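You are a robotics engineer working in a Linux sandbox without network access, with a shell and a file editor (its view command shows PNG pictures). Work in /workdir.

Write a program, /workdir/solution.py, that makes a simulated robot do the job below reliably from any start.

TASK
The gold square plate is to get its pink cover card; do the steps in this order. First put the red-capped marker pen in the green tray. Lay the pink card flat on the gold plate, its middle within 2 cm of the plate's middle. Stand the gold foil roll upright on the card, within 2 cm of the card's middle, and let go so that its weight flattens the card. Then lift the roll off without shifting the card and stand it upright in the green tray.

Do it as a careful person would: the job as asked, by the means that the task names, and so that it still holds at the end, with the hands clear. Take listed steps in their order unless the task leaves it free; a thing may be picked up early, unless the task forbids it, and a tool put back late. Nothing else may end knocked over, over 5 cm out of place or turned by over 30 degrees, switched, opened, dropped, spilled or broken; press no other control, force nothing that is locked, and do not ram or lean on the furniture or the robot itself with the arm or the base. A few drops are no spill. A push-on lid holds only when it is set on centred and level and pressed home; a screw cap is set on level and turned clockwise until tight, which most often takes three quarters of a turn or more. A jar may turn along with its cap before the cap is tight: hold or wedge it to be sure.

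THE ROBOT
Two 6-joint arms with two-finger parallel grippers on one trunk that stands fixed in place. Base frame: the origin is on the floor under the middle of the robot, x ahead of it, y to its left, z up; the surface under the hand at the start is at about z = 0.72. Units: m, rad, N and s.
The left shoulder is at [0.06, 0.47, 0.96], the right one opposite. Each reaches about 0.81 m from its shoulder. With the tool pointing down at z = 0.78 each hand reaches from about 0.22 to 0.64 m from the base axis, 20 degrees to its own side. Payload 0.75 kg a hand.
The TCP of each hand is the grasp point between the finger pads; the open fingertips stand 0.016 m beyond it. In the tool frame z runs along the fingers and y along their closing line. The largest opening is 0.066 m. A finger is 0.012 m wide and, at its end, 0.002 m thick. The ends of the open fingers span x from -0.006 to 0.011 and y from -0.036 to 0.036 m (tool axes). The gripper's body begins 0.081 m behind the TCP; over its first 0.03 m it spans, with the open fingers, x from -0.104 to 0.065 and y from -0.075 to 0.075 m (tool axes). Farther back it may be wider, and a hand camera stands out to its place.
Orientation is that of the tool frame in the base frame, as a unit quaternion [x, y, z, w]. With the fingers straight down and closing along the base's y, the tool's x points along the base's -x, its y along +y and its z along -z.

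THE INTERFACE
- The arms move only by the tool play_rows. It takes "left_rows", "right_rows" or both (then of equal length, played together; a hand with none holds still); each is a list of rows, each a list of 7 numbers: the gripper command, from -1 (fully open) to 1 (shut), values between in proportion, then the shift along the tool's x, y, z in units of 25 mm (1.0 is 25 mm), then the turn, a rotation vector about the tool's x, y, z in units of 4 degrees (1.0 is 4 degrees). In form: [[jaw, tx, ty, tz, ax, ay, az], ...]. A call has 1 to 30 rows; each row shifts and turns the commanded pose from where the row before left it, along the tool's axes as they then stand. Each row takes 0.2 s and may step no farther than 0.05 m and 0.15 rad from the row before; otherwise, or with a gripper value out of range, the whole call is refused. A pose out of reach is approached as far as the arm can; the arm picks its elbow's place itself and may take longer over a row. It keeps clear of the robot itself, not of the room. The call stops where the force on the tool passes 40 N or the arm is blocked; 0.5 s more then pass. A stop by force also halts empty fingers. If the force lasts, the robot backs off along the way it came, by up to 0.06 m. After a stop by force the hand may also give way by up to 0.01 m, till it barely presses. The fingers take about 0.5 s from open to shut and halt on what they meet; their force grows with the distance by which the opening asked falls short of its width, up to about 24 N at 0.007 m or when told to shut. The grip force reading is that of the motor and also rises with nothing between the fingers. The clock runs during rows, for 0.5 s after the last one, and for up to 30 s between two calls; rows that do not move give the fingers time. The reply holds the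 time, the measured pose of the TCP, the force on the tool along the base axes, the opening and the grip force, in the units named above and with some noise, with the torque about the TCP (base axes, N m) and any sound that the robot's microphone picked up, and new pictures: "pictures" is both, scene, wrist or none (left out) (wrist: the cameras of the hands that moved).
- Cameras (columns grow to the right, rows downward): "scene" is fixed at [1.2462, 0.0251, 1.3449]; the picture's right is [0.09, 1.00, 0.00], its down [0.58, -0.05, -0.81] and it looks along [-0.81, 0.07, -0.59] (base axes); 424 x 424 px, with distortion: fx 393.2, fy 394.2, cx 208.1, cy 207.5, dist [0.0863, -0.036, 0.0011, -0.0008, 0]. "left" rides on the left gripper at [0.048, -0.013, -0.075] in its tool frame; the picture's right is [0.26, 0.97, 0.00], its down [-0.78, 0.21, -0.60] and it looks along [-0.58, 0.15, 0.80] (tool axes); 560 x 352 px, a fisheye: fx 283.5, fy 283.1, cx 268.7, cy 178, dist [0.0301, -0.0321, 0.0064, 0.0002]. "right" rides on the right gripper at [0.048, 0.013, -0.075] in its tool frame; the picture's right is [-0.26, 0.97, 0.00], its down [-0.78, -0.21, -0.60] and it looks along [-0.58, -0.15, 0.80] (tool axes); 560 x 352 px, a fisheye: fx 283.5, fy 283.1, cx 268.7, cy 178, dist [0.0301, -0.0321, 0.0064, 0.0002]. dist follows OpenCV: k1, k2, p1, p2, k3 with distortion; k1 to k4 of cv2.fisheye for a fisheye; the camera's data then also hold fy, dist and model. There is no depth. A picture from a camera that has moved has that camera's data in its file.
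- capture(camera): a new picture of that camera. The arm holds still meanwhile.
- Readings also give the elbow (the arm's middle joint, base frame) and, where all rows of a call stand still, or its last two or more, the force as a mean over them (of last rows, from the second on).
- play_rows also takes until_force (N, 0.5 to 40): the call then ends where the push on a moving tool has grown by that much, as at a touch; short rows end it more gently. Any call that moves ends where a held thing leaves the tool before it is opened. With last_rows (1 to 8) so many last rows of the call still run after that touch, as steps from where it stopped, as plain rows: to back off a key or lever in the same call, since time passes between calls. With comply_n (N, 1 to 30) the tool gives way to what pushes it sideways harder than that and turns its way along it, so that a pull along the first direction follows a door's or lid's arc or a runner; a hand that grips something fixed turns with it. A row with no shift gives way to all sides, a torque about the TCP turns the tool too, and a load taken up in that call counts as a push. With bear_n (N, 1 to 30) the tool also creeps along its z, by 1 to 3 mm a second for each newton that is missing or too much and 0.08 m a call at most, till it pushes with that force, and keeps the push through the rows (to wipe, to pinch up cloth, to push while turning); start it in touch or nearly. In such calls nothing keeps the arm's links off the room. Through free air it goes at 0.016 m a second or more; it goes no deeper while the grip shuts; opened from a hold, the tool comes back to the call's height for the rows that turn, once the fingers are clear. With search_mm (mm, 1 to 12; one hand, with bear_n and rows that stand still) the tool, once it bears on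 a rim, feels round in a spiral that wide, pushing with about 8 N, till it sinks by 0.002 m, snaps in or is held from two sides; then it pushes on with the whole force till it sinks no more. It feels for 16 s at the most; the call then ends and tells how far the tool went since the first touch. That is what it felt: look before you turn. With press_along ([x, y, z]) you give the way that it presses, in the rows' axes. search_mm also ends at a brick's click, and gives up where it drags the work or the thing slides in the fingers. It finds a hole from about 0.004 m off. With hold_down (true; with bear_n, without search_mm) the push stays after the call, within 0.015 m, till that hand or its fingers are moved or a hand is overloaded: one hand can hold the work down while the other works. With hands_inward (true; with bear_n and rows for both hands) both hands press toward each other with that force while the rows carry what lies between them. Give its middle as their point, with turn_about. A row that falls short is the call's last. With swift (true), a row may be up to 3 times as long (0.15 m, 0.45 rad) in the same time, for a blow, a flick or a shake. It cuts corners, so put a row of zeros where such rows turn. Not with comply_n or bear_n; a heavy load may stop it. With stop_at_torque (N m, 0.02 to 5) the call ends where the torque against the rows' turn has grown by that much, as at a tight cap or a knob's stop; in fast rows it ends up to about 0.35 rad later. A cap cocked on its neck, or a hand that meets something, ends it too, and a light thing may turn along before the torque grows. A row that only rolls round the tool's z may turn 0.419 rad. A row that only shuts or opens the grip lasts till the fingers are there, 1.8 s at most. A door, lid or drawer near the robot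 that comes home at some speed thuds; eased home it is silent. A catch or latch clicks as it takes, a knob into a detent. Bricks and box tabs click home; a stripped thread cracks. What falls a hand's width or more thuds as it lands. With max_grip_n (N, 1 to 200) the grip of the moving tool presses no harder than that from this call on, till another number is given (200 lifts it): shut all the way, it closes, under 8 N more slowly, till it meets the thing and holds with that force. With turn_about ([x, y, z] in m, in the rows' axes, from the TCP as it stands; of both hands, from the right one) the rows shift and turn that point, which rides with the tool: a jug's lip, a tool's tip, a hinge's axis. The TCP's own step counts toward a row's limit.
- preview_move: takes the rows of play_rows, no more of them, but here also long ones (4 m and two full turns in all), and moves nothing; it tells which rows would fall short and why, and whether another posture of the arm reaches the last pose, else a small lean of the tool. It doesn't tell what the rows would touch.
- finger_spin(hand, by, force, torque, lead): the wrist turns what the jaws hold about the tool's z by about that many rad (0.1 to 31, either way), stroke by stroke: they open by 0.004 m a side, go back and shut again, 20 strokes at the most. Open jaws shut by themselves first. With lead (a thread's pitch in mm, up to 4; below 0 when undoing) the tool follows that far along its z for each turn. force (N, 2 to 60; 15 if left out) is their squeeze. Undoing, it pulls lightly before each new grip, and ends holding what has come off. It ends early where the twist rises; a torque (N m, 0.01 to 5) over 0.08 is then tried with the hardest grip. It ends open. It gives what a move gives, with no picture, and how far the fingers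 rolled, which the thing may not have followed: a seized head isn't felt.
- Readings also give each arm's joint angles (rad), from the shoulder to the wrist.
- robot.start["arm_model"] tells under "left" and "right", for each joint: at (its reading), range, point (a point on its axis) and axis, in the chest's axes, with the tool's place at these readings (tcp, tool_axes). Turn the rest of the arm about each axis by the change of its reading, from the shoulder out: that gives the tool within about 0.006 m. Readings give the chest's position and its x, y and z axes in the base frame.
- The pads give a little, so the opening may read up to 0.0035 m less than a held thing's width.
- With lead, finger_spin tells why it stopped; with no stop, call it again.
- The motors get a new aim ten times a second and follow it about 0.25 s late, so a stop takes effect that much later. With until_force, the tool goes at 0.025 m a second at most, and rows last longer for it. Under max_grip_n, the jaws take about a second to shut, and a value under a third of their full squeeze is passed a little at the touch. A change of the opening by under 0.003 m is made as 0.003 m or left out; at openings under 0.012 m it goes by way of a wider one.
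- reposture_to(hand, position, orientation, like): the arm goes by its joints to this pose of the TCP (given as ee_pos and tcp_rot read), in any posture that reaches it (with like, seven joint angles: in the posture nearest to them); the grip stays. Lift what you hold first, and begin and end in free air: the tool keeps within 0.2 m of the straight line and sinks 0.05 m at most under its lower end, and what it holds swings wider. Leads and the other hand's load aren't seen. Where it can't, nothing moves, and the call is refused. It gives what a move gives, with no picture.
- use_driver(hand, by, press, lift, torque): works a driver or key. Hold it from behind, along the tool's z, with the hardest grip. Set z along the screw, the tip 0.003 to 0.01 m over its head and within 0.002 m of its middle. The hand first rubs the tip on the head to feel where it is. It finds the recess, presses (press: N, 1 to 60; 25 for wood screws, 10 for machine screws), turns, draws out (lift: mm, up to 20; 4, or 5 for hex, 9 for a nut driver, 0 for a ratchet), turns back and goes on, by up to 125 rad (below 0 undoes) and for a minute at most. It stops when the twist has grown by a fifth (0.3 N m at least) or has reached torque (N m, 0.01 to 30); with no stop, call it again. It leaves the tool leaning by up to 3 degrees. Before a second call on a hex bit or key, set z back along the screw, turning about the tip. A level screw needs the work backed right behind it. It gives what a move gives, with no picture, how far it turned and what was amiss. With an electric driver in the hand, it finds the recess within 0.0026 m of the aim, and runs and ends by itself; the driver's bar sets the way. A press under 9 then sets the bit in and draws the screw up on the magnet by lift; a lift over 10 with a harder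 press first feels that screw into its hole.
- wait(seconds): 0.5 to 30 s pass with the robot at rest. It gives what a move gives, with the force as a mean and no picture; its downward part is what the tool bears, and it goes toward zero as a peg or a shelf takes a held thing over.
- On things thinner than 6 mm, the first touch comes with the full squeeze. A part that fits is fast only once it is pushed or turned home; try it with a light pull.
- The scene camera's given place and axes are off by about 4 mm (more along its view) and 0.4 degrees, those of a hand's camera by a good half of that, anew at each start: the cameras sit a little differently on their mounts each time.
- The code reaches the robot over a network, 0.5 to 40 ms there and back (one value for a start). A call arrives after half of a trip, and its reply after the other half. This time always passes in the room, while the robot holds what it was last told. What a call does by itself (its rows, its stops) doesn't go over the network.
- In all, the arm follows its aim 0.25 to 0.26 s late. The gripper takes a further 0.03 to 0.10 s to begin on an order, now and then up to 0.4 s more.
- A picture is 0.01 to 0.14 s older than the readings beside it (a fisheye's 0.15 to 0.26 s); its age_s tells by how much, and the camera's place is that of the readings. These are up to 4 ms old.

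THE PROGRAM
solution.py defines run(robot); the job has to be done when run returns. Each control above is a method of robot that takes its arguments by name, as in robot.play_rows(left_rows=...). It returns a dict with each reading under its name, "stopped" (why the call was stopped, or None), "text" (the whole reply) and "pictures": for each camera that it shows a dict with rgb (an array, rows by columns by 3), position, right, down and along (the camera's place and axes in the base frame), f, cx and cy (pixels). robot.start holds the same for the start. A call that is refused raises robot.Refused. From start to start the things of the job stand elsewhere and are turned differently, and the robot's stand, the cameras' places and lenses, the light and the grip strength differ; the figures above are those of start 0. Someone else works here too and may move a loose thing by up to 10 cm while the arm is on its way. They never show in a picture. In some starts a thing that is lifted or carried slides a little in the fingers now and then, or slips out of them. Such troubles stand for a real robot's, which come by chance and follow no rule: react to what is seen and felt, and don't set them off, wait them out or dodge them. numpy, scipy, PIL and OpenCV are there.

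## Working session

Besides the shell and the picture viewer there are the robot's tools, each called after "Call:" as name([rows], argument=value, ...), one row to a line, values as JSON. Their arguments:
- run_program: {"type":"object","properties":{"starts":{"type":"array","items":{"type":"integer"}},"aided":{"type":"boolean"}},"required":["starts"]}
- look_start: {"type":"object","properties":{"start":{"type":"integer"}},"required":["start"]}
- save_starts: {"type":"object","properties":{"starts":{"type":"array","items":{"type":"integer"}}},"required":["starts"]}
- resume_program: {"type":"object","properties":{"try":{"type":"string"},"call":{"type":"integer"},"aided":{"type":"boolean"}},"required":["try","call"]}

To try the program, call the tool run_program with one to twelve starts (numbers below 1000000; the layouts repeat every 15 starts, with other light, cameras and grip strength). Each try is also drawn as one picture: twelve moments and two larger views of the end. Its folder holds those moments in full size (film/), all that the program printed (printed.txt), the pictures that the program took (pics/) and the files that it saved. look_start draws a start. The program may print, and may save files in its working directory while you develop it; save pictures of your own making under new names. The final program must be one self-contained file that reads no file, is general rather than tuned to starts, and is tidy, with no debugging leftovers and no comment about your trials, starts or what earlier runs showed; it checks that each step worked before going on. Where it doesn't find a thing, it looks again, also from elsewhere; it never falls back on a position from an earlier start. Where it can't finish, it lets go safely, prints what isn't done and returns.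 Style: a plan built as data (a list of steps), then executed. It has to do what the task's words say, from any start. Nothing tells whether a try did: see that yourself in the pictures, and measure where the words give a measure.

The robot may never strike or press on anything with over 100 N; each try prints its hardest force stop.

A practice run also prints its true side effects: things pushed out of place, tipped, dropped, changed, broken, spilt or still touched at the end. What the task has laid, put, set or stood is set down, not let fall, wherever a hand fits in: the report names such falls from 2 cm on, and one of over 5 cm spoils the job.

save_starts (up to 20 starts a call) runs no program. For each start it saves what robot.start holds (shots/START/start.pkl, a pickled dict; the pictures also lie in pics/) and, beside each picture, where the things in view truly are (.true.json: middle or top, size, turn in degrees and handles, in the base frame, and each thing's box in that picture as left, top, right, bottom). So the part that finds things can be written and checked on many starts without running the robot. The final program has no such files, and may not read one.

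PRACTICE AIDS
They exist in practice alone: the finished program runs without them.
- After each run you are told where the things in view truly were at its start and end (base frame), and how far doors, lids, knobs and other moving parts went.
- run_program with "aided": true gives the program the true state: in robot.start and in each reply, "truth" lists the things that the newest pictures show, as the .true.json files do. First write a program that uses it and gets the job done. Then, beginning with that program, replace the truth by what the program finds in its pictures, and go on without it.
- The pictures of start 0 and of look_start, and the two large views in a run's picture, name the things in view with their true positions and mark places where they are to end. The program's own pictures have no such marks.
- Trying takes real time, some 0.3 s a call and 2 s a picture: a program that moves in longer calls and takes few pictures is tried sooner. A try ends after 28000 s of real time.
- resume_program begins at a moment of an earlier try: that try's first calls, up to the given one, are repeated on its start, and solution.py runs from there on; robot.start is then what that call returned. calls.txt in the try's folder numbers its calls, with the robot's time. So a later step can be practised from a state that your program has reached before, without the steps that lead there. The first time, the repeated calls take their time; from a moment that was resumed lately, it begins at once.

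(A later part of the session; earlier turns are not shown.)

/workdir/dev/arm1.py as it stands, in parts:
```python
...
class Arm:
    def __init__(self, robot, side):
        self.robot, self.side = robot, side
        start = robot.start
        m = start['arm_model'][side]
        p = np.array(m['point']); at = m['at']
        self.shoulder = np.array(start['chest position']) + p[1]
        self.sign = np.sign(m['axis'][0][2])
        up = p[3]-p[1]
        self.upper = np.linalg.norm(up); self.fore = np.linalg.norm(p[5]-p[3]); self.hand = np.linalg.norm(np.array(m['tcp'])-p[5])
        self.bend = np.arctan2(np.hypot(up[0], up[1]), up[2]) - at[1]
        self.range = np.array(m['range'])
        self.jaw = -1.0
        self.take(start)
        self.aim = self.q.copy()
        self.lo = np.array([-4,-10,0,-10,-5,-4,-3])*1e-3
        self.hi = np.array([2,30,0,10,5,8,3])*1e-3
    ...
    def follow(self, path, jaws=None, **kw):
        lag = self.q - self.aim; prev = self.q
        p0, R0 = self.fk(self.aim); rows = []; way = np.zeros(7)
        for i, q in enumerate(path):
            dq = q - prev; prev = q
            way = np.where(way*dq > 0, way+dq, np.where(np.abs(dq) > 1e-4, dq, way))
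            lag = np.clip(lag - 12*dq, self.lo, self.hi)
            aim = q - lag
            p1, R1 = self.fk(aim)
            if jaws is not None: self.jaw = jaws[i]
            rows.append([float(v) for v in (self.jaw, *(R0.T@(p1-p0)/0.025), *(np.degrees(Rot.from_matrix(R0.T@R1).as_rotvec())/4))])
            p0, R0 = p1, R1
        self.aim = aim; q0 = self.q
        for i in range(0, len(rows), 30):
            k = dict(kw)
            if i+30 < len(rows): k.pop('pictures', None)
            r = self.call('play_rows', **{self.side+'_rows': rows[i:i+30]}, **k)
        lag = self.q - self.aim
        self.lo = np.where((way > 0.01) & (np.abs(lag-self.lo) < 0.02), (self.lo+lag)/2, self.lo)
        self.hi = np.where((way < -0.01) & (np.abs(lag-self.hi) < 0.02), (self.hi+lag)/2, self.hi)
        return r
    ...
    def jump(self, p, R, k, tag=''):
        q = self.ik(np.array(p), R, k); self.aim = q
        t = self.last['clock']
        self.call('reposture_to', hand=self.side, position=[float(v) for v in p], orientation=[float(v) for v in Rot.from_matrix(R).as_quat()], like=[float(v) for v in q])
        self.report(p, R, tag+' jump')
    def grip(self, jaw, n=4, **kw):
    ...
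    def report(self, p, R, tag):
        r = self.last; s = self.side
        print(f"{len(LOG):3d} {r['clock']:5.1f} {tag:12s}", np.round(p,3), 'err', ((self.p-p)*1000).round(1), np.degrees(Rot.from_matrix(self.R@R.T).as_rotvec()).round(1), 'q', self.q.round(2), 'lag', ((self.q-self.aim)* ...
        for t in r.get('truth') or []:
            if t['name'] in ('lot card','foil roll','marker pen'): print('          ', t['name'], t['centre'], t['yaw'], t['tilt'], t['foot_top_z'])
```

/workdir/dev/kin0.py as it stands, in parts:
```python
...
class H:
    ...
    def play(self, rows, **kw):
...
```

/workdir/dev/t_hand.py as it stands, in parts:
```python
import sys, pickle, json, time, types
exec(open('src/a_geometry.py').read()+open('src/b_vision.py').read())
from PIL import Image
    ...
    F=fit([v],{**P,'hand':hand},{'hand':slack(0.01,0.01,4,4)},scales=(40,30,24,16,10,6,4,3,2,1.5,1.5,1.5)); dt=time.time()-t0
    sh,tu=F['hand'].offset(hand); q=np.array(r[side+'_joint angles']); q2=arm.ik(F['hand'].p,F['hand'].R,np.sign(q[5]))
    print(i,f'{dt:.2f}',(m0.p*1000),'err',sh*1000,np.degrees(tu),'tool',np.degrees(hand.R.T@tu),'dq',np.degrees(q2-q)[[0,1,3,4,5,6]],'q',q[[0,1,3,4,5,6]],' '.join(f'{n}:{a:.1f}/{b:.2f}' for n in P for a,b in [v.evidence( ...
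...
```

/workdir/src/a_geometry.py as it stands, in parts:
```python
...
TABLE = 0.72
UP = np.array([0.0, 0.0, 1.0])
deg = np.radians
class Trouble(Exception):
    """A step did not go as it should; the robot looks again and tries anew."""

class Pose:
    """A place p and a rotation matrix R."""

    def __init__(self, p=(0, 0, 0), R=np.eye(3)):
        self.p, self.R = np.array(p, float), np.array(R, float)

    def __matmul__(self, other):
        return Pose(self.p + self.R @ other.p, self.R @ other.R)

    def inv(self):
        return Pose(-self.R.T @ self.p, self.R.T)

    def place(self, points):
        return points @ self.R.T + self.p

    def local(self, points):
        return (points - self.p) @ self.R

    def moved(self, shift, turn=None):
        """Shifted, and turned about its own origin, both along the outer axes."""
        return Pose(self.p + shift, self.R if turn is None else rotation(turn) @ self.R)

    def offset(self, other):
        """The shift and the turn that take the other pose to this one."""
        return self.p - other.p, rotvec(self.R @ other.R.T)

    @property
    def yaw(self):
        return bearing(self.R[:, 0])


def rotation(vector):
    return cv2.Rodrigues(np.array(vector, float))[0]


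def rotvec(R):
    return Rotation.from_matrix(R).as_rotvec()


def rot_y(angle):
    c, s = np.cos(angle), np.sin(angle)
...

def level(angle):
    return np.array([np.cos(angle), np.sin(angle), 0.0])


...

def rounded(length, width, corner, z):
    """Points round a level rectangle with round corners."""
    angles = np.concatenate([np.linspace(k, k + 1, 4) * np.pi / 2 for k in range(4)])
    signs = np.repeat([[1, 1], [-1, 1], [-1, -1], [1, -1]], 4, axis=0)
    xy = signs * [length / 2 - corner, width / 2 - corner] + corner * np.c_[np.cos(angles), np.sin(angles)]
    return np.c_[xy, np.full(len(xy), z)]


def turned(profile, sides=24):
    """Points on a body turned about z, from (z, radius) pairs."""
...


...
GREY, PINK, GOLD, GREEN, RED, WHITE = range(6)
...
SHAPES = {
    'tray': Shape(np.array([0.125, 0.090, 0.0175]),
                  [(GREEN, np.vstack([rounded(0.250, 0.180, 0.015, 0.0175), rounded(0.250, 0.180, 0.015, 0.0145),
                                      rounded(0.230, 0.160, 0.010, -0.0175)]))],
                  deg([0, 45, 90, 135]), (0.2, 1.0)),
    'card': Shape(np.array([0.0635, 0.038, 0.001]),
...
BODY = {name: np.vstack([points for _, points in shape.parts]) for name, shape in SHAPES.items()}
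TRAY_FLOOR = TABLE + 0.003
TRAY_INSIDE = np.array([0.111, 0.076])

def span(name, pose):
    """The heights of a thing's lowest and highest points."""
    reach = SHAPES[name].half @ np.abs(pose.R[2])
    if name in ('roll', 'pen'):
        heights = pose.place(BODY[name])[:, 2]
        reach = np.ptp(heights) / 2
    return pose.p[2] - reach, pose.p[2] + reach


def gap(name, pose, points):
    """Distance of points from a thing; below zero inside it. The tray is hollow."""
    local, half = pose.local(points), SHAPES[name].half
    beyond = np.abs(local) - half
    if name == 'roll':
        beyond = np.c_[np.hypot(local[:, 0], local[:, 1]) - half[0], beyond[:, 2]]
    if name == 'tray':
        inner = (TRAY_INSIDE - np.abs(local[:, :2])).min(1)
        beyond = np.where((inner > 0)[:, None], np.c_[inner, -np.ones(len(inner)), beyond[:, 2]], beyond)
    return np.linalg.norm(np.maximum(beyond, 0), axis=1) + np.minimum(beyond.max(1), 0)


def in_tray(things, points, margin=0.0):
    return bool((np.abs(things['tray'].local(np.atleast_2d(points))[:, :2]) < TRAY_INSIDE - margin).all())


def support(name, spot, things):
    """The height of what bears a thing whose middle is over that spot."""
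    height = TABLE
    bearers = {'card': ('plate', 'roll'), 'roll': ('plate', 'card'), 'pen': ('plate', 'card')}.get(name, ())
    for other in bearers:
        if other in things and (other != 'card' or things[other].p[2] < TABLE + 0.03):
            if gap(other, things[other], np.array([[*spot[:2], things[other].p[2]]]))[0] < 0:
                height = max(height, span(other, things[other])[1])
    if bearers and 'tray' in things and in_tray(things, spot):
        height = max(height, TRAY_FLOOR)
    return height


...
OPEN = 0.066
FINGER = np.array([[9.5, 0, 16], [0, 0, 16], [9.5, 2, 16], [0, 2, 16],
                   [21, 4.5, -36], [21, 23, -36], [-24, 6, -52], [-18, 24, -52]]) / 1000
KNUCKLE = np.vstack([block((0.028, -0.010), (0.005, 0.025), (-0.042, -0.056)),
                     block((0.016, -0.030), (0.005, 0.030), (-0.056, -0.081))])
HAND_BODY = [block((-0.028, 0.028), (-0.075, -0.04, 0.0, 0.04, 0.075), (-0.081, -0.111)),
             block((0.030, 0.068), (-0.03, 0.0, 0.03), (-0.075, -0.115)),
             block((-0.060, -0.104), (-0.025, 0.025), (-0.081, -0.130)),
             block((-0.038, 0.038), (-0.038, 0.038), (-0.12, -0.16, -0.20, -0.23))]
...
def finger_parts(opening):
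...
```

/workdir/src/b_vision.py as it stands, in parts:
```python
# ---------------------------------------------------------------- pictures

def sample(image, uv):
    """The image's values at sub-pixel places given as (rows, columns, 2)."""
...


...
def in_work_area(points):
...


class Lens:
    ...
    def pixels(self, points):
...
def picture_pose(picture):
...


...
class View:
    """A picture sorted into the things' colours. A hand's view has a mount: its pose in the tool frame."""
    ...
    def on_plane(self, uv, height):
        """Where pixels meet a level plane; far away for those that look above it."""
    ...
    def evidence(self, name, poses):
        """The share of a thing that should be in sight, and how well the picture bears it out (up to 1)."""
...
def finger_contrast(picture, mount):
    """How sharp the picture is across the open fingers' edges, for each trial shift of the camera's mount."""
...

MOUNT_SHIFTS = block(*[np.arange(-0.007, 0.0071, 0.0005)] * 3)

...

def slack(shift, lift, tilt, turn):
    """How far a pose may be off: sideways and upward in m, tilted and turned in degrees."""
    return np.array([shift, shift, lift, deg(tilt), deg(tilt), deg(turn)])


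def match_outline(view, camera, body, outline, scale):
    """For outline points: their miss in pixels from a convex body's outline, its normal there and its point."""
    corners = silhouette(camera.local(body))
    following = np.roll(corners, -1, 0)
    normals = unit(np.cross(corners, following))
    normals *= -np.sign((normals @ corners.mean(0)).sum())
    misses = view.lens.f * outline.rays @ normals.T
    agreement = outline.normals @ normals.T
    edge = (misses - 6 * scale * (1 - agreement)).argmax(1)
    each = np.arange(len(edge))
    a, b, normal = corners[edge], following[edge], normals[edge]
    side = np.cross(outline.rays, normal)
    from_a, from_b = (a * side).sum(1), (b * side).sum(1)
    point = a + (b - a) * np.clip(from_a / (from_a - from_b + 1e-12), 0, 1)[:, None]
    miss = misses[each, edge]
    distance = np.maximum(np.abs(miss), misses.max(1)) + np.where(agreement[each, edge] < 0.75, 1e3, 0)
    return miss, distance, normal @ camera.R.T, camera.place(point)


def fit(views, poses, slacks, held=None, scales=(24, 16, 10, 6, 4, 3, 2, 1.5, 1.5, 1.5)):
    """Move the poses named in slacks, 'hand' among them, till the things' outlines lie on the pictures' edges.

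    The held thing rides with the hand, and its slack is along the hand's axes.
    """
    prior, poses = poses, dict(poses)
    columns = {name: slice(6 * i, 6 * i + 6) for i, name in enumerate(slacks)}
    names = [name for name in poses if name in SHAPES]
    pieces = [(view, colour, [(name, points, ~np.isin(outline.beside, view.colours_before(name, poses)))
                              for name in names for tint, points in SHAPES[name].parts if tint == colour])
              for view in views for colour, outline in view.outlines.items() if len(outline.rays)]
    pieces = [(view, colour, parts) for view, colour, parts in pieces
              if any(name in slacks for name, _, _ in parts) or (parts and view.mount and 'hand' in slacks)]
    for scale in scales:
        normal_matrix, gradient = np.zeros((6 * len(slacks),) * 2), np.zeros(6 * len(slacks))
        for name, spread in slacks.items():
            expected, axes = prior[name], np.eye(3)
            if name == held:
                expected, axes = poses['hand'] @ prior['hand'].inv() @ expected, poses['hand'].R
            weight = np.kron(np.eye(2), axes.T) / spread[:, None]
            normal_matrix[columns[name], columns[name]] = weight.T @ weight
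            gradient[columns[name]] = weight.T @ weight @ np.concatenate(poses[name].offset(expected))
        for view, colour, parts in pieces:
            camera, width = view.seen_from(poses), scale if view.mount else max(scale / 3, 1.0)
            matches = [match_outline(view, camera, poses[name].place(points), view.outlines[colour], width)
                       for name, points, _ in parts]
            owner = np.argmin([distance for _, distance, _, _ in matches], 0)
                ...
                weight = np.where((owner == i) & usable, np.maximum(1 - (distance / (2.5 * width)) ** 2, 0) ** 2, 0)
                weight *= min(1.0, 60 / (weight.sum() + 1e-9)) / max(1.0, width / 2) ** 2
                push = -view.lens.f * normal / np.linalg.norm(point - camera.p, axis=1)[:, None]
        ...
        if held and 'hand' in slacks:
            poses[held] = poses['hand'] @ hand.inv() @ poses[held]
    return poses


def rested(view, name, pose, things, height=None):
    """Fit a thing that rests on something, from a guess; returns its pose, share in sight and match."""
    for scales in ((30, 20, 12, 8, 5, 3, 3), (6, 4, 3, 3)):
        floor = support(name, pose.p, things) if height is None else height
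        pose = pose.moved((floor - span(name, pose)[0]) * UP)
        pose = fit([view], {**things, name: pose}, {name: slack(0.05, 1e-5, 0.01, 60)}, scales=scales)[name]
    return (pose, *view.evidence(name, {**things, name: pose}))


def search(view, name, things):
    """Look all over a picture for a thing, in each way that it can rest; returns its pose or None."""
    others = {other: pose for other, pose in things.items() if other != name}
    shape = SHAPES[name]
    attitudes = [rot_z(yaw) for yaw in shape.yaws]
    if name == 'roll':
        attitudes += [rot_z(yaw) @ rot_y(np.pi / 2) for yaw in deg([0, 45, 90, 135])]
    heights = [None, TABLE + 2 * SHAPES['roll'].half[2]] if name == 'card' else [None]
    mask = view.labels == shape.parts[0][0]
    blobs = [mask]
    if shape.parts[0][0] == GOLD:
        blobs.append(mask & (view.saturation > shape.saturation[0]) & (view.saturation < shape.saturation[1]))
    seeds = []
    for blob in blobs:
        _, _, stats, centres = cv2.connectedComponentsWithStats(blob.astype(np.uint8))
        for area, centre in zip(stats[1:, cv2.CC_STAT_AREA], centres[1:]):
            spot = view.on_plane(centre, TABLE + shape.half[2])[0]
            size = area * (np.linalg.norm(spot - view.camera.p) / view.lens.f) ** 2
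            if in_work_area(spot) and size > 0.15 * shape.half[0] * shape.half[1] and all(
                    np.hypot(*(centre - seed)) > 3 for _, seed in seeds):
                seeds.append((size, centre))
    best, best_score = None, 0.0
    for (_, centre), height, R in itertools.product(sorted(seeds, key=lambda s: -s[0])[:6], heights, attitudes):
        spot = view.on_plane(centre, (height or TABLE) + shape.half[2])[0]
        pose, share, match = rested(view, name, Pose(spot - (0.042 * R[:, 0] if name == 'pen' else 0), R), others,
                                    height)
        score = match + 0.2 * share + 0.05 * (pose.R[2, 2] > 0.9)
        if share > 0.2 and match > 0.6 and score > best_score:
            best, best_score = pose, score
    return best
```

```bash
cd /workdir && python3 - <<'EOF'
import json,numpy as np
for s in range(15):
    T={t['name']:t for t in json.load(open(f'shots/{s}/pics/000_scene.true.json'))['things']}
    o=f'{s:2d}'
    for n in ('marker pen','tray','lot card','blanking plate','dusty plate'):
        if n not in T: o+=' | none'; continue
        c=np.array(T[n]['centre']); o+=f" | {n[:6]} {c[0]:.2f} {c[1]:5.2f} {T[n]['yaw']:4.0f} L{np.hypot(c[0]-.06,c[1]-.47):.2f} R{np.hypot(c[0]-.06,c[1]+.47):.2f}"
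    print(o)
EOF
```

```text
 0 | marker 0.41  0.12 -124 L0.49 R0.69 | tray 0.68 -0.14  137 L0.87 R0.70 | lot ca 0.68  0.32  -85 L0.64 R1.01 | blanki 0.61  0.09   34 L0.67 R0.78 | dusty  0.75  0.15  180 L0.76 R0.93
 1 | marker 0.36  0.12  -68 L0.46 R0.66 | tray 0.47 -0.12   -7 L0.72 R0.54 | lot ca 0.64  0.27  158 L0.61 R0.94 | blanki 0.49  0.23  -63 L0.49 R0.82 | dusty  0.67  0.15  180 L0.69 R0.87
 2 | marker 0.40 -0.03  108 L0.60 R0.56 | tray 0.61 -0.22   94 L0.88 R0.61 | lot ca 0.37  0.22   66 L0.40 R0.76 | blanki 0.58  0.09   60 L0.65 R0.76 | dusty  0.69  0.16 -135 L0.70 R0.89
 3 | marker 0.43  0.06  -77 L0.55 R0.65 | tray 0.62 -0.15  -70 L0.83 R0.64 | lot ca 0.65  0.30  -34 L0.62 R0.97 | blanki 0.58  0.18  118 L0.59 R0.83 | none
 4 | marker 0.55  0.13   28 L0.60 R0.78 | tray 0.45 -0.21   -1 L0.79 R0.47 | lot ca 0.73  0.33 -121 L0.68 R1.04 | blanki 0.55 -0.02   89 L0.69 R0.66 | none
 5 | marker 0.51  0.27 -133 L0.49 R0.86 | tray 0.60 -0.20  -34 L0.86 R0.61 | lot ca 0.60  0.42  143 L0.54 R1.04 | blanki 0.49  0.13   31 L0.55 R0.74 | none
 6 | marker 0.41 -0.05 -113 L0.62 R0.55 | tray 0.52 -0.31  -97 L0.90 R0.49 | lot ca 0.67  0.18  -66 L0.67 R0.89 | blanki 0.53  0.07 -131 L0.62 R0.71 | none
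 7 | marker 0.46  0.22  154 L0.47 R0.80 | tray 0.63 -0.13 -114 L0.83 R0.67 | lot ca 0.61  0.32  -41 L0.57 R0.96 | blanki 0.63  0.09   28 L0.69 R0.80 | none
 8 | marker 0.41  0.31  142 L0.39 R0.86 | tray 0.55 -0.08 -157 L0.74 R0.63 | lot ca 0.64  0.34 -120 L0.59 R1.00 | blanki 0.47  0.17 -171 L0.51 R0.76 | none
 9 | marker 0.30  0.22  -74 L0.35 R0.73 | tray 0.57 -0.03  129 L0.71 R0.68 | lot ca 0.60  0.38   18 L0.55 R1.01 | blanki 0.49  0.40  -23 L0.44 R0.97 | none
10 | marker 0.41 -0.10   60 L0.67 R0.51 | tray 0.64 -0.22    0 L0.90 R0.63 | lot ca 0.73  0.29  166 L0.70 R1.01 | blanki 0.53  0.12 -126 L0.58 R0.75 | none
11 | marker 0.36  0.28   80 L0.35 R0.81 | tray 0.45 -0.20    6 L0.78 R0.47 | lot ca 0.65  0.26  -63 L0.62 R0.94 | blanki 0.54  0.24   91 L0.53 R0.86 | none
12 | marker 0.26  0.04  125 L0.48 R0.54 | tray 0.59  0.03   90 L0.69 R0.73 | lot ca 0.33  0.28   59 L0.33 R0.80 | blanki 0.35  0.10   84 L0.47 R0.64 | dusty  0.54  0.31 -135 L0.50 R0.92
13 | marker 0.45  0.12  -59 L0.52 R0.71 | tray 0.54 -0.17    9 L0.80 R0.56 | lot ca 0.70  0.21  156 L0.69 R0.94 | blanki 0.60  0.07  -29 L0.67 R0.77 | none
14 | marker 0.24  0.51  132 L0.18 R1.00 | tray 0.64  0.47   -7 L0.58 R1.10 | lot ca 0.28  0.77  -31 L0.37 R1.25 | blanki 0.35  0.54   67 L0.30 R1.05 | none
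```

```bash
cd /workdir && python3 - <<'EOF'
s=open('src/a_geometry.py').read()
a=s.index("class Pose:"); b=s.index("def level(angle)")
s=s[:a]+'''class Pose:
    """A place p and a rotation matrix R, or a whole array of them."""

    def __init__(self, p=(0, 0, 0), R=np.eye(3)):
        self.p, self.R = np.array(p, float), np.array(R, float)

    def __matmul__(self, other):
        return Pose(self.p + (self.R @ other.p[..., None])[..., 0], self.R @ other.R)

    def __getitem__(self, index):
        return Pose(self.p[index], self.R[index])

    def inv(self):
        return Pose(-self.p @ self.R, self.R.T)

    def place(self, points):
        return points @ np.swapaxes(self.R, -1, -2) + self.p[..., None, :]

    def local(self, points):
        return (points - self.p) @ self.R

    def moved(self, shift, turn=None):
        """Shifted, and turned about its own origin, both along the outer axes."""
        return Pose(self.p + shift, self.R if turn is None else rotation(turn) @ self.R)

    def offset(self, other):
        """The shift and the turn, as six numbers, that take the other pose to this one."""
        return np.r_[self.p - other.p, Rotation.from_matrix(self.R @ other.R.T).as_rotvec()]

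    def near(self, other, shift, turn):
        offset = self.offset(other)
        return norm(offset[:3]) < shift and norm(offset[3:]) < turn

    @property
    def yaw(self):
        return bearing(self.R[..., 0])


def rotation(vector):
    return cv2.Rodrigues(np.array(vector, float))[0]


def about(axis, angle):
    i, j = (axis + 1) % 3, (axis + 2) % 3
    R = np.zeros(np.shape(angle) + (3, 3))
    R[..., axis, axis] = 1
    R[..., i, i] = R[..., j, j] = np.cos(angle)
    R[..., j, i], R[..., i, j] = np.sin(angle), -np.sin(angle)
    return R


rot_x, rot_y, rot_z = (partial(about, axis) for axis in range(3))


def pointing(heading, dip, roll=0.0):
    """Tool axes: fingers toward the heading, dipped below level; at roll 0 they close level, camera below."""
    return rot_z(heading) @ rot_y(np.pi / 2 + dip) @ rot_z(roll)


def norm(vectors):
    return np.linalg.norm(vectors, axis=-1)


def unit(vectors):
    return vectors / np.maximum(norm(vectors), 1e-12)[..., None]


def bearing(vectors):
    return np.arctan2(vectors[..., 1], vectors[..., 0])


def apart(a, b):
    """Distance between points as seen from above."""
    return norm(a[..., :2] - b[..., :2])


def excess(value, start, scale):
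    """A cost that is nil up to start and reaches 1 a scale farther on; a scale below 0 counts downward."""
    return np.maximum((value - start) / scale, 0) ** 2


def block(*axes):
    """All combinations of the given values, one to a row."""
    return np.array(list(itertools.product(*axes)), float)


'''+s[s.index("def rounded("):]
a=s.index("def span("); b=s.index("def support(")
s=s[:a]+'''def span(name, pose):
    """The heights of a thing's lowest and highest points."""
    half, up = SHAPES[name].half, np.abs(pose.R[2])
    reach = half @ up
    if name in AXIS:
        reach = half[AXIS[name]] * up[AXIS[name]] + half[1] * norm(np.delete(up, AXIS[name]))
    return pose.p[2] - reach, pose.p[2] + reach


def gap(name, pose, points):
    """Distance of points from a thing; below zero inside it. The tray counts as its four walls."""
    local, half = np.abs(pose.local(points)), SHAPES[name].half
    beyond = local - half
    if name == 'roll':
        beyond[..., 0], beyond[..., 1] = norm(local[..., :2]) - half[0], -1
    if name == 'tray':
        inner = (TRAY_INSIDE - local[..., :2]).min(-1)
        beyond[..., 0] = np.where(inner > 0, inner, beyond[..., 0])
    return norm(np.maximum(beyond, 0)) + np.minimum(beyond.max(-1), 0)


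def in_tray(things, points):
    return (np.abs(things['tray'].local(points)[..., :2]) < TRAY_INSIDE + 0.004).all(-1)


'''+s[b:]
s=s.replace("if gap(other, things[other], np.array([[*spot[:2], things[other].p[2]]]))[0] < 0:","if gap(other, things[other], np.r_[spot[:2], things[other].p[2]]) < 0:")
s=s.replace("TRAY_FLOOR = ","AXIS = {'pen': 0, 'roll': 2}\nTRAY_FLOOR = ")
s=s.rstrip()+'''


def filled(corners):
    """A convex part's corners with the points midway between them."""
    return np.unique((corners[:, None] + corners).reshape(-1, 3) / 2, axis=0)


def finger_points(opening):
    points = np.vstack([filled(FINGER), KNUCKLE]) + [0, opening / 2, 0]
    return np.vstack([points, points * [1, -1, 1]])


BODY_POINTS = np.vstack(HAND_BODY)
PAD = np.array([0.004, 0.0, 0.008])


'''
open('src/a_geometry.py','w').write(s)

s=open('src/b_vision.py').read()
s=s.replace("np.concatenate(poses[name].offset(expected))","poses[name].offset(expected)")
s=s.replace("np.arange(-0.007, 0.0071, 0.0005)","np.arange(-0.008, 0.0081, 0.0005)")
a=s.index("def slack("); b=s.index("def match_outline")
s=s[:a]+'''def slack(shift, lift, tilt, turn):
    """How far a pose may be off, as a covariance: sideways and upward in m, tilted and turned in degrees."""
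    return np.diag([shift, shift, lift, deg(tilt), deg(tilt), deg(turn)]) ** 2


'''+s[b:]
s=s.replace('''    The held thing rides with the hand, and its slack is along the hand's axes.
''','''    The held thing rides with the hand, and its slack is along the hand's axes. Returns the poses and
    the slack that is left in them.
''')
s=s.replace('''            weight = np.kron(np.eye(2), axes.T) / spread[:, None]
            normal_matrix[columns[name], columns[name]] = weight.T @ weight
            gradient[columns[name]] = weight.T @ weight @ poses[name].offset(expected)
''','''            axes = np.kron(np.eye(2), axes)
            weight = axes @ np.linalg.inv(spread) @ axes.T
            normal_matrix[columns[name], columns[name]] = weight
            gradient[columns[name]] = weight @ poses[name].offset(expected)
''')
s=s.replace("weight *= min(1.0, 60 / (weight.sum() + 1e-9)) / max(1.0, width / 2) ** 2","weight *= min(1.0, (25 if view.mount else 10) / (weight.sum() + 1e-9)) / max(1.0, width / 2) ** 2")
s=s.replace('''            poses[held] = poses['hand'] @ hand.inv() @ poses[held]
    return poses
''','''            poses[held] = poses['hand'] @ hand.inv() @ poses[held]
    covariance = np.linalg.inv(normal_matrix)
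    return poses, {name: covariance[part, part] for name, part in columns.items()}
''')
s=s.replace("scales=(24, 16, 10, 6, 4, 3, 2, 1.5, 1.5, 1.5)","scales=(40, 30, 24, 16, 10, 6, 4, 3, 2, 2, 2, 2)")
a=s.index("def rested(")
s=s[:a]+'''def rested(view, name, pose, things, height=None):
    """Fit a thing that rests on something, from a guess; returns its pose, share in sight and match."""
    for scales in ((30, 20, 12, 8, 5, 3, 3), (6, 4, 3, 3)):
        floor = support(name, pose.p, things) if height is None else height
        pose = pose.moved((floor - span(name, pose)[0]) * UP)
        pose = fit([view], {**things, name: pose}, {name: slack(0.05, 1e-5, 0.01, 60)}, scales=scales)[0][name]
    return (pose, *view.evidence(name, {**things, name: pose}))


def search(view, name, things):
    """Look all over a picture for a thing, in each way that it can rest; returns its pose or None."""
    others = {other: pose for other, pose in things.items() if other != name}
    shape = SHAPES[name]
    attitudes = list(rot_z(shape.yaws))
    if name == 'roll':
        attitudes += list(rot_z(deg([0, 45, 90, 135])) @ rot_y(np.pi / 2))
    heights = [None, TABLE + 2 * SHAPES['roll'].half[2]] if name == 'card' else [None]
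    mask = view.labels == shape.parts[0][0]
    blobs = [mask]
    if shape.parts[0][0] == GOLD:
        blobs.append(mask & (view.saturation > shape.saturation[0]) & (view.saturation < shape.saturation[1]))
    seeds = []
    for blob in blobs:
        _, _, stats, centres = cv2.connectedComponentsWithStats(blob.astype(np.uint8))
        for area, centre in zip(stats[1:, cv2.CC_STAT_AREA], centres[1:]):
            spot = view.on_plane(centre, TABLE + shape.half[2])[0]
            size = area * (norm(spot - view.camera.p) / view.lens.f) ** 2
            if in_work_area(spot) and size > 0.15 * shape.half[0] * shape.half[1] and all(
                    norm(centre - seed) > 3 for _, seed in seeds):
                seeds.append((size, centre))
    best, best_score = None, 0.0
    for (_, centre), height, R in itertools.product(sorted(seeds, key=lambda s: -s[0])[:6], heights, attitudes):
        spot = view.on_plane(centre, (height or TABLE) + shape.half[2])[0]
        pose, share, match = rested(view, name, Pose(spot - (0.042 * R[:, 0] if name == 'pen' else 0), R), others,
                                    height)
        score = match + 0.2 * share + 0.05 * (pose.R[2, 2] > 0.9)
        if share > 0.2 and match > 0.65 and score > best_score and in_work_area(pose.p):
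            best, best_score = pose, score
    return best


def bare_table(view, things):
    """Spots on the table top, with how far the plain, empty surface reaches round each."""
    pitch = 0.004
    xs, ys = np.arange(0.15, 0.85, pitch), np.arange(-0.7, 0.9, pitch)
    spots = np.stack(np.meshgrid(xs, ys, [TABLE], indexing='ij'), -1)[:, :, 0]
    uv = view.lens.pixels(view.camera.local(spots.reshape(-1, 3))).reshape(len(xs), len(ys), 2)
    shade = np.log(cv2.GaussianBlur(view.rgb, (0, 0), 1.0) + 0.15)
    edges = np.hypot(cv2.Sobel(shade, -1, 1, 0), cv2.Sobel(shade, -1, 0, 1)).max(2) / 8
    plain = (edges < 0.03) & (view.labels == GREY) & ~view.hidden
    plain = sample(plain.astype(np.float32), uv) > 0.9
    plain = cv2.morphologyEx(plain.astype(np.uint8), cv2.MORPH_OPEN, np.ones((5, 5)))
    count, patches = cv2.connectedComponents(plain, connectivity=4)
    resting = [name for name in things if things[name].p[2] < TABLE + 0.05]
    beside = np.min([gap(name, things[name], spots) for name in resting], 0) < 0.03
    votes = np.bincount(patches[beside & (patches > 0)], minlength=count)
    table = np.pad((votes > 0.25 * votes.max())[patches], 1)
    room = cv2.distanceTransform(table.astype(np.uint8), cv2.DIST_L2, 5)[1:-1, 1:-1] * pitch
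    return spots[::5, ::5].reshape(-1, 3), room[::5, ::5].ravel()


'''
open('src/b_vision.py','w').write(s)
EOF
cat > src/c_arm.py <<'EOF'
# ---------------------------------------------------------------- an arm

SHOULDER, WRIST = 1, 4
STRAIGHT_WRIST = 0.28
SAME_ERROR = np.r_[deg([1.0, 1.0, 1.5, 2.5, 2.5, 3.0]), 0.008, 0.008]
LOCAL_ERROR = np.r_[0.0025, 0.0025, 0.0025, deg([0.6, 0.6, 0.6])]


class Arm:
    """An arm's six joints, its moves, and what is known of how far its readings are off.

    The error has fourteen numbers: an offset for each joint, a level shift against the scene camera, and a
    shift and turn that hold only near the place where they were found.
    """

    def __init__(self, robot, side):
        self.robot, self.side = robot, side
        start, model = robot.start, robot.start['arm_model'][side]
        points = np.array(model['point'])
        upper = points[3] - points[1]
        self.shoulder = start['chest position'] + points[1]
        self.lengths = norm(np.array([upper, points[5] - points[3], model['tcp'] - points[5]]))
        self.crank = np.arctan2(norm(upper[:2]), upper[2]) - model['at'][1]
        self.sense = np.sign(model['axis'][0][2])
        self.limits = np.delete(model['range'], 2, 0).T
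        self.read(start)
        self.aim, self.opening = self.q, OPEN
        # Friction leaves a joint this far from its aim after it has risen (first row) or fallen (second row).
        self.play = np.array([[-3, 0, -4, -5, -2, -3], [3, 32, 10, 5, 8, 3]]) / 1000
        self.error, self.doubt = np.zeros(14), np.diag(np.r_[SAME_ERROR, LOCAL_ERROR] ** 2)
        self.checked_at = self.pose
        shift = self.sensitivity()[:3] * (np.arange(14) < 6)
        gain = self.doubt @ shift.T @ np.linalg.inv(shift @ self.doubt @ shift.T + 0.006 ** 2 * np.eye(3))
        self.doubt -= gain @ shift @ self.doubt
        self.given_mount = self.chain(self.q)[2].inv() @ picture_pose(start['pictures'][side])
        self.mount, self.mount_scores = self.given_mount, 0.0

    # ---- kinematics

    def chain(self, q):
        """The elbow, the wrist and the tool's pose at these joint angles."""
        a, b, c, d, e, f = np.moveaxis(q, -1, 0)
        base = rot_z(self.sense * a)
        elbow = self.shoulder + self.lengths[0] * (base @ rot_y(b + self.crank))[..., 2]
        forearm = base @ rot_y(b + c)
        wrist = elbow + self.lengths[1] * forearm[..., 2]
        R = forearm @ rot_z(self.sense * d) @ rot_y(e) @ rot_z(self.sense * f)
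        return elbow, wrist, Pose(wrist + self.lengths[2] * R[..., 2], R)

    def pose_at(self, q, error=None):
        """Where the tool truly is when the joints read so."""
        error = self.error if error is None else error
        return self.chain(q + error[:6])[2].moved(error[8:11] + [*error[6:8], 0], error[11:])

    @property
    def pose(self):
        return self.pose_at(self.q)

    @property
    def branch(self):
        return np.sign(self.q[WRIST])

    def solve(self, pose, branch):
        """The readings that truly give these poses, the wrist bent to one side; NaN where out of reach."""
        pose = pose.moved(-self.error[8:11] - [*self.error[6:8], 0], -self.error[11:])
        upper, fore, hand = self.lengths
        wrist = pose.p - hand * pose.R[..., 2] - self.shoulder
        turn, out, up, far = bearing(wrist), norm(wrist[..., :2]), wrist[..., 2], norm(wrist)
        cosine = (upper ** 2 + far ** 2 - fore ** 2) / (2 * upper * far)
        lean = np.arctan2(out, up) - np.arccos(np.where(np.abs(cosine) < 1, cosine, np.nan))
        slope = np.arctan2(out - upper * np.sin(lean), up - upper * np.cos(lean))
        M = np.swapaxes(rot_z(turn) @ rot_y(slope), -1, -2) @ pose.R
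        side = np.asarray(branch)[..., None]
        q = np.stack([self.sense * turn, lean - self.crank, slope - lean + self.crank,
                      self.sense * bearing(side * M[..., :, 2]), branch * np.arccos(np.clip(M[..., 2, 2], -1, 1)),
                      self.sense * bearing(side * M[..., 2, :] * [-1, 1, 1])], -1)
        return q - self.error[:6]

    def strain(self, q):
        """The cost of postures near a limit, a straight elbow or a straight wrist; infinite for those past it."""
        spare = np.minimum(q - self.limits[0], self.limits[1] - q) * [1, 3, 1, 1, 1, 1]
        elbow, wrist = q[..., 2] - self.crank, np.abs(q[..., WRIST])
        cost = (excess(spare, 0.5, -0.4).sum(-1) + excess(elbow, 0.8, -0.5) + excess(elbow, 2.3, 0.3)
                + excess(wrist, 0.7, -0.35) + 0.03 * q[..., 3] ** 2)
        return np.where((spare.min(-1) > 0.1) & (elbow > 0.25) & (wrist > STRAIGHT_WRIST + 0.04), cost, np.inf)

    def at_height(self, q, height):
        """The same postures with the shoulder turned so that the tool is at this height."""
        q = np.array(q)
        for _ in range(3):
            tool = self.pose_at(q).p
            q[..., SHOULDER] += (tool[..., 2] - height) / np.maximum(apart(tool, self.shoulder), 0.2)
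        return q

    def bodies(self):
        """Convex bodies that cover the arm; the first four are the fingers."""
        elbow, wrist, _ = self.chain(self.q + self.error[:6])
        joint = 0.045 * unit(block((-1, 0, 1), (-1, 0, 1), (-1, 0, 1)))
        links = [np.vstack([a + joint, b + joint]) for a, b in ((self.shoulder, elbow), (elbow, wrist))]
        return [self.pose.place(part) for part in finger_parts(self.width) + HAND_BODY] + links

    # ---- the error in the readings

    def sensitivity(self):
        pose = self.pose
        return np.array([self.pose_at(self.q, self.error + 1e-4 * e).offset(pose) for e in np.eye(14)]).T / 1e-4

    def expected(self):
        """The hand's pose and its slack, once the local error has faded with the way gone since the last look."""
        way = self.pose.offset(self.checked_at)
        kept = np.r_[np.ones(8), np.full(6, 0.93 * np.exp(-norm(way[:3]) / 0.2 - norm(way[3:])))]
        self.error = kept * self.error
        self.doubt = np.outer(kept, kept) * self.doubt + np.diag((1 - kept ** 2) * np.r_[SAME_ERROR, LOCAL_ERROR] ** 2)
        self.checked_at, H = self.pose, self.sensitivity()
        return self.pose, H @ self.doubt @ H.T

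    def correct(self, found, slack_left):
        """Take in where a picture shows the hand to be; False, and no change, if that cannot be so."""
        H = self.sensitivity()
        expected = H @ self.doubt @ H.T
        surprise = found.offset(self.pose)
        if surprise @ np.linalg.solve(expected, surprise) > 60:
            return False
        gain = self.doubt @ H.T @ np.linalg.inv(expected)
        self.error = self.error + gain @ surprise
        self.error[8:] += found.offset(self.pose)
        self.doubt = self.doubt - gain @ (expected - slack_left) @ gain.T
        return True

    def find_mount(self, picture):
        if self.width > OPEN - 0.001:
            self.mount_scores = self.mount_scores + finger_contrast(picture, self.given_mount)
            self.mount = self.given_mount.moved(MOUNT_SHIFTS[self.mount_scores.argmax()])

    # ---- moves

    def read(self, reply):
        self.q = np.delete(np.array(reply[self.side + '_joint angles'], float), 2)
        self.width, self.squeeze = reply[self.side + '_width'], reply[self.side + '_gripper_force']

    def call(self, control, **arguments):
        try:
            reply = getattr(self.robot, control)(**arguments)
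        except self.robot.Refused as refusal:
            raise Trouble(f'the {self.side} arm refused a move: {refusal}') from None
        self.read(reply)
        if reply['stopped']:
            self.aim = self.q
            raise Trouble(f"the {self.side} arm stopped: {reply['stopped']}")

    def play_aims(self, aims, openings):
        """Send the commanded joint angles and openings as rows of the tool's own steps."""
        rows, before = [], self.aim
        for aim, opening in zip(aims, openings):
            way = self.chain(aim)[2].offset(self.chain(before)[2])
            pieces = int(max(norm(way[:3]) / 0.045, norm(way[3:]) / 0.135)) + 1
            for after in np.linspace(before, aim, pieces + 1)[1:]:
                step = (self.chain(before)[2].inv() @ self.chain(after)[2]).offset(Pose())
                rows.append((after, opening, [1 - 2 * opening / OPEN, *step[:3] / 0.025, *step[3:] / deg(4)]))
                before = after
        for first in range(0, len(rows), 30):
            batch = rows[first:first + 30]
            self.opening = batch[-1][1]
            self.call('play_rows', **{self.side + '_rows': [[float(v) for v in row] for _, _, row in batch]})
            self.aim = batch[-1][0]

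    def follow(self, path, opening=None, free=True):
        """Go through joint angles, leading each joint by its play, which a move through free air teaches."""
        lag, aims = self.q - self.aim, []
        for before, q in zip([self.q, *path], path):
            lag = np.clip(lag - 20 * (q - before), *self.play)
            aims.append(q - lag)
        self.play_aims(aims, np.linspace(self.opening, self.opening if opening is None else opening, len(aims) + 1)[1:])
        if free:
            led = lag == self.play
            self.play += np.clip(self.q - path[-1], -0.015, 0.015) * (0.35 * led.any(0) + 0.4 * led)
            self.play.sort(0)

    def move(self, pose, step=0.015, within=np.inf, opening=None, free=True):
        """Move the tool along a straight line, then trim till it is within that distance of the pose."""
        start = self.pose
        way = pose.offset(start)
        shares = eased(max(norm(way[:3]) / step, norm(way[3:]) / (5 * step)))
        path = np.array([self.solve(start.moved(share * way[:3], share * way[3:]), self.branch) for share in shares])
        if not (np.all((path > self.limits[0]) & (path < self.limits[1])) and np.abs(path[:, WRIST]).min() > 0.15
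                and np.abs(np.diff([self.q, *path], axis=0)).max() < 1):
            raise Trouble(f'the {self.side} arm cannot go straight to where it should')
        self.follow(path, opening, free)
        for _ in range(3):
            if norm(self.pose.p - pose.p) > within:
                self.follow(path[-1:])

    def sweep(self, path):
        """Follow a long path; where it takes the wrist through straight, the arm gets past that by its joints."""
        bent = np.flatnonzero(np.abs(path[:, WRIST]) > STRAIGHT_WRIST)
        here, there = (bent[(path[bent, WRIST] * self.branch > 0) == same] for same in (True, False))
        if len(here):
            self.follow(path[:here[-1] + 1])
        if len(there):
            q = path[there[0]]
            tool = self.chain(q)[2]
            self.call('reposture_to', hand=self.side, position=tool.p.tolist(),
                      orientation=Rotation.from_matrix(tool.R).as_quat().tolist(), like=np.insert(q, 2, 0).tolist())
            self.aim = q
            self.follow(path[there[0]:])

    def set_opening(self, opening, rows=1):
        if opening != self.opening:
            self.play_aims([self.aim] * (rows + 1), [*np.linspace(self.opening, opening, rows + 1)[1:], opening])


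def eased(steps):
    """Shares of a way, about that many steps long, that set out and arrive gently."""
    shares = np.linspace(0, 1, int(1.3 * steps) + 3)[1:]
    return 0.3 * shares + 0.7 * shares ** 2 * (3 - 2 * shares)


EOF
cat > src/d_planner.py <<'EOF'
# ---------------------------------------------------------------- ways to hold and to set down each thing

def pen_grips(things, arm):
    """Across the barrel, the fingertips just over what it lies on."""
    along, heading, dip, lean, roll = block((-0.02, 0, 0.02), (0, np.pi), deg([90, 78, 67, 58]),
                                            deg([0, -10, 10, -20, 20]), (0, np.pi)).T
    pen = things['pen']
    R = rot_z(pen.yaw) @ rot_x(lean) @ pointing(heading, dip, roll)
    hands = Pose(pen.p + np.outer(along, pen.R[:, 0]), R) @ Pose([-PAD[0], 0, 0])
    tips = hands.place(finger_points(0.018))[..., 2].min(1)
    hands = hands.moved(((span('pen', pen)[0] + 0.001 - tips) / R[:, 2, 2])[:, None] * R[..., 2])
    return hands, (along / 0.03) ** 2 + (lean / deg(16)) ** 2 + excess(dip, deg(80), -deg(35))


def card_grips(things, arm):
    """By its faces where it overhangs, the fingers nearly level and the camera above the card."""
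    end, along, across, heading, dip = block((-1, 1), (0.039, 0.045, 0.051), (-0.018, -0.009, 0, 0.009, 0.018),
                                             deg(range(-90, 91, 10)), deg([6, 11])).T
    tip, back = np.c_[-along, across], -np.c_[np.cos(heading), np.sin(heading)]
    depth = ((SHAPES['card'].half[:2] - tip * np.sign(back)) / np.maximum(np.abs(back), 1e-6)).min(1)
    card = things['card'] @ Pose(R=rot_z((end < 0) * np.pi))
    hands = card @ Pose(np.c_[tip, 0 * end], pointing(heading, dip, arm.sense * np.pi / 2)) @ Pose([-PAD[0], 0, -0.016])
    if 'roll' in things:
        far_rim = ((things['roll'].p - hands.p) * unit(hands.R[..., 2] * [1, 1, 0])).sum(1) + SHAPES['roll'].half[0]
        hands.p[:, 2] = things['card'].p[2] + np.maximum(far_rim, 0.016) * np.tan(dip) + 0.001
    cost = (1.2 * np.sin(heading) ** 2 + 0.6 * np.sin(2 * heading) ** 2 + excess(depth, 0.024, 0.012)
            + excess(depth, 0.018, -0.006) + dip + 0.3 * (np.abs(across) + along) / 0.02)
    return hands, np.where(things['card'].p[2] > TABLE + 0.05, cost, np.inf)


def roll_grips(things, arm):
    """Across its diameter: standing, above its middle, so that it hangs upright; lying, aslant from one end."""
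    roll = things['roll']
    if upright(roll):
        heading, dip, spin = block(deg(range(0, 360, 10)), deg([45, 52, 60, 70, 80, 90]), (0, np.pi)).T
        middle, cost = roll.p + 0.014 * UP, ((dip - deg(65)) / deg(35)) ** 2 + 0.3 * spin
    else:
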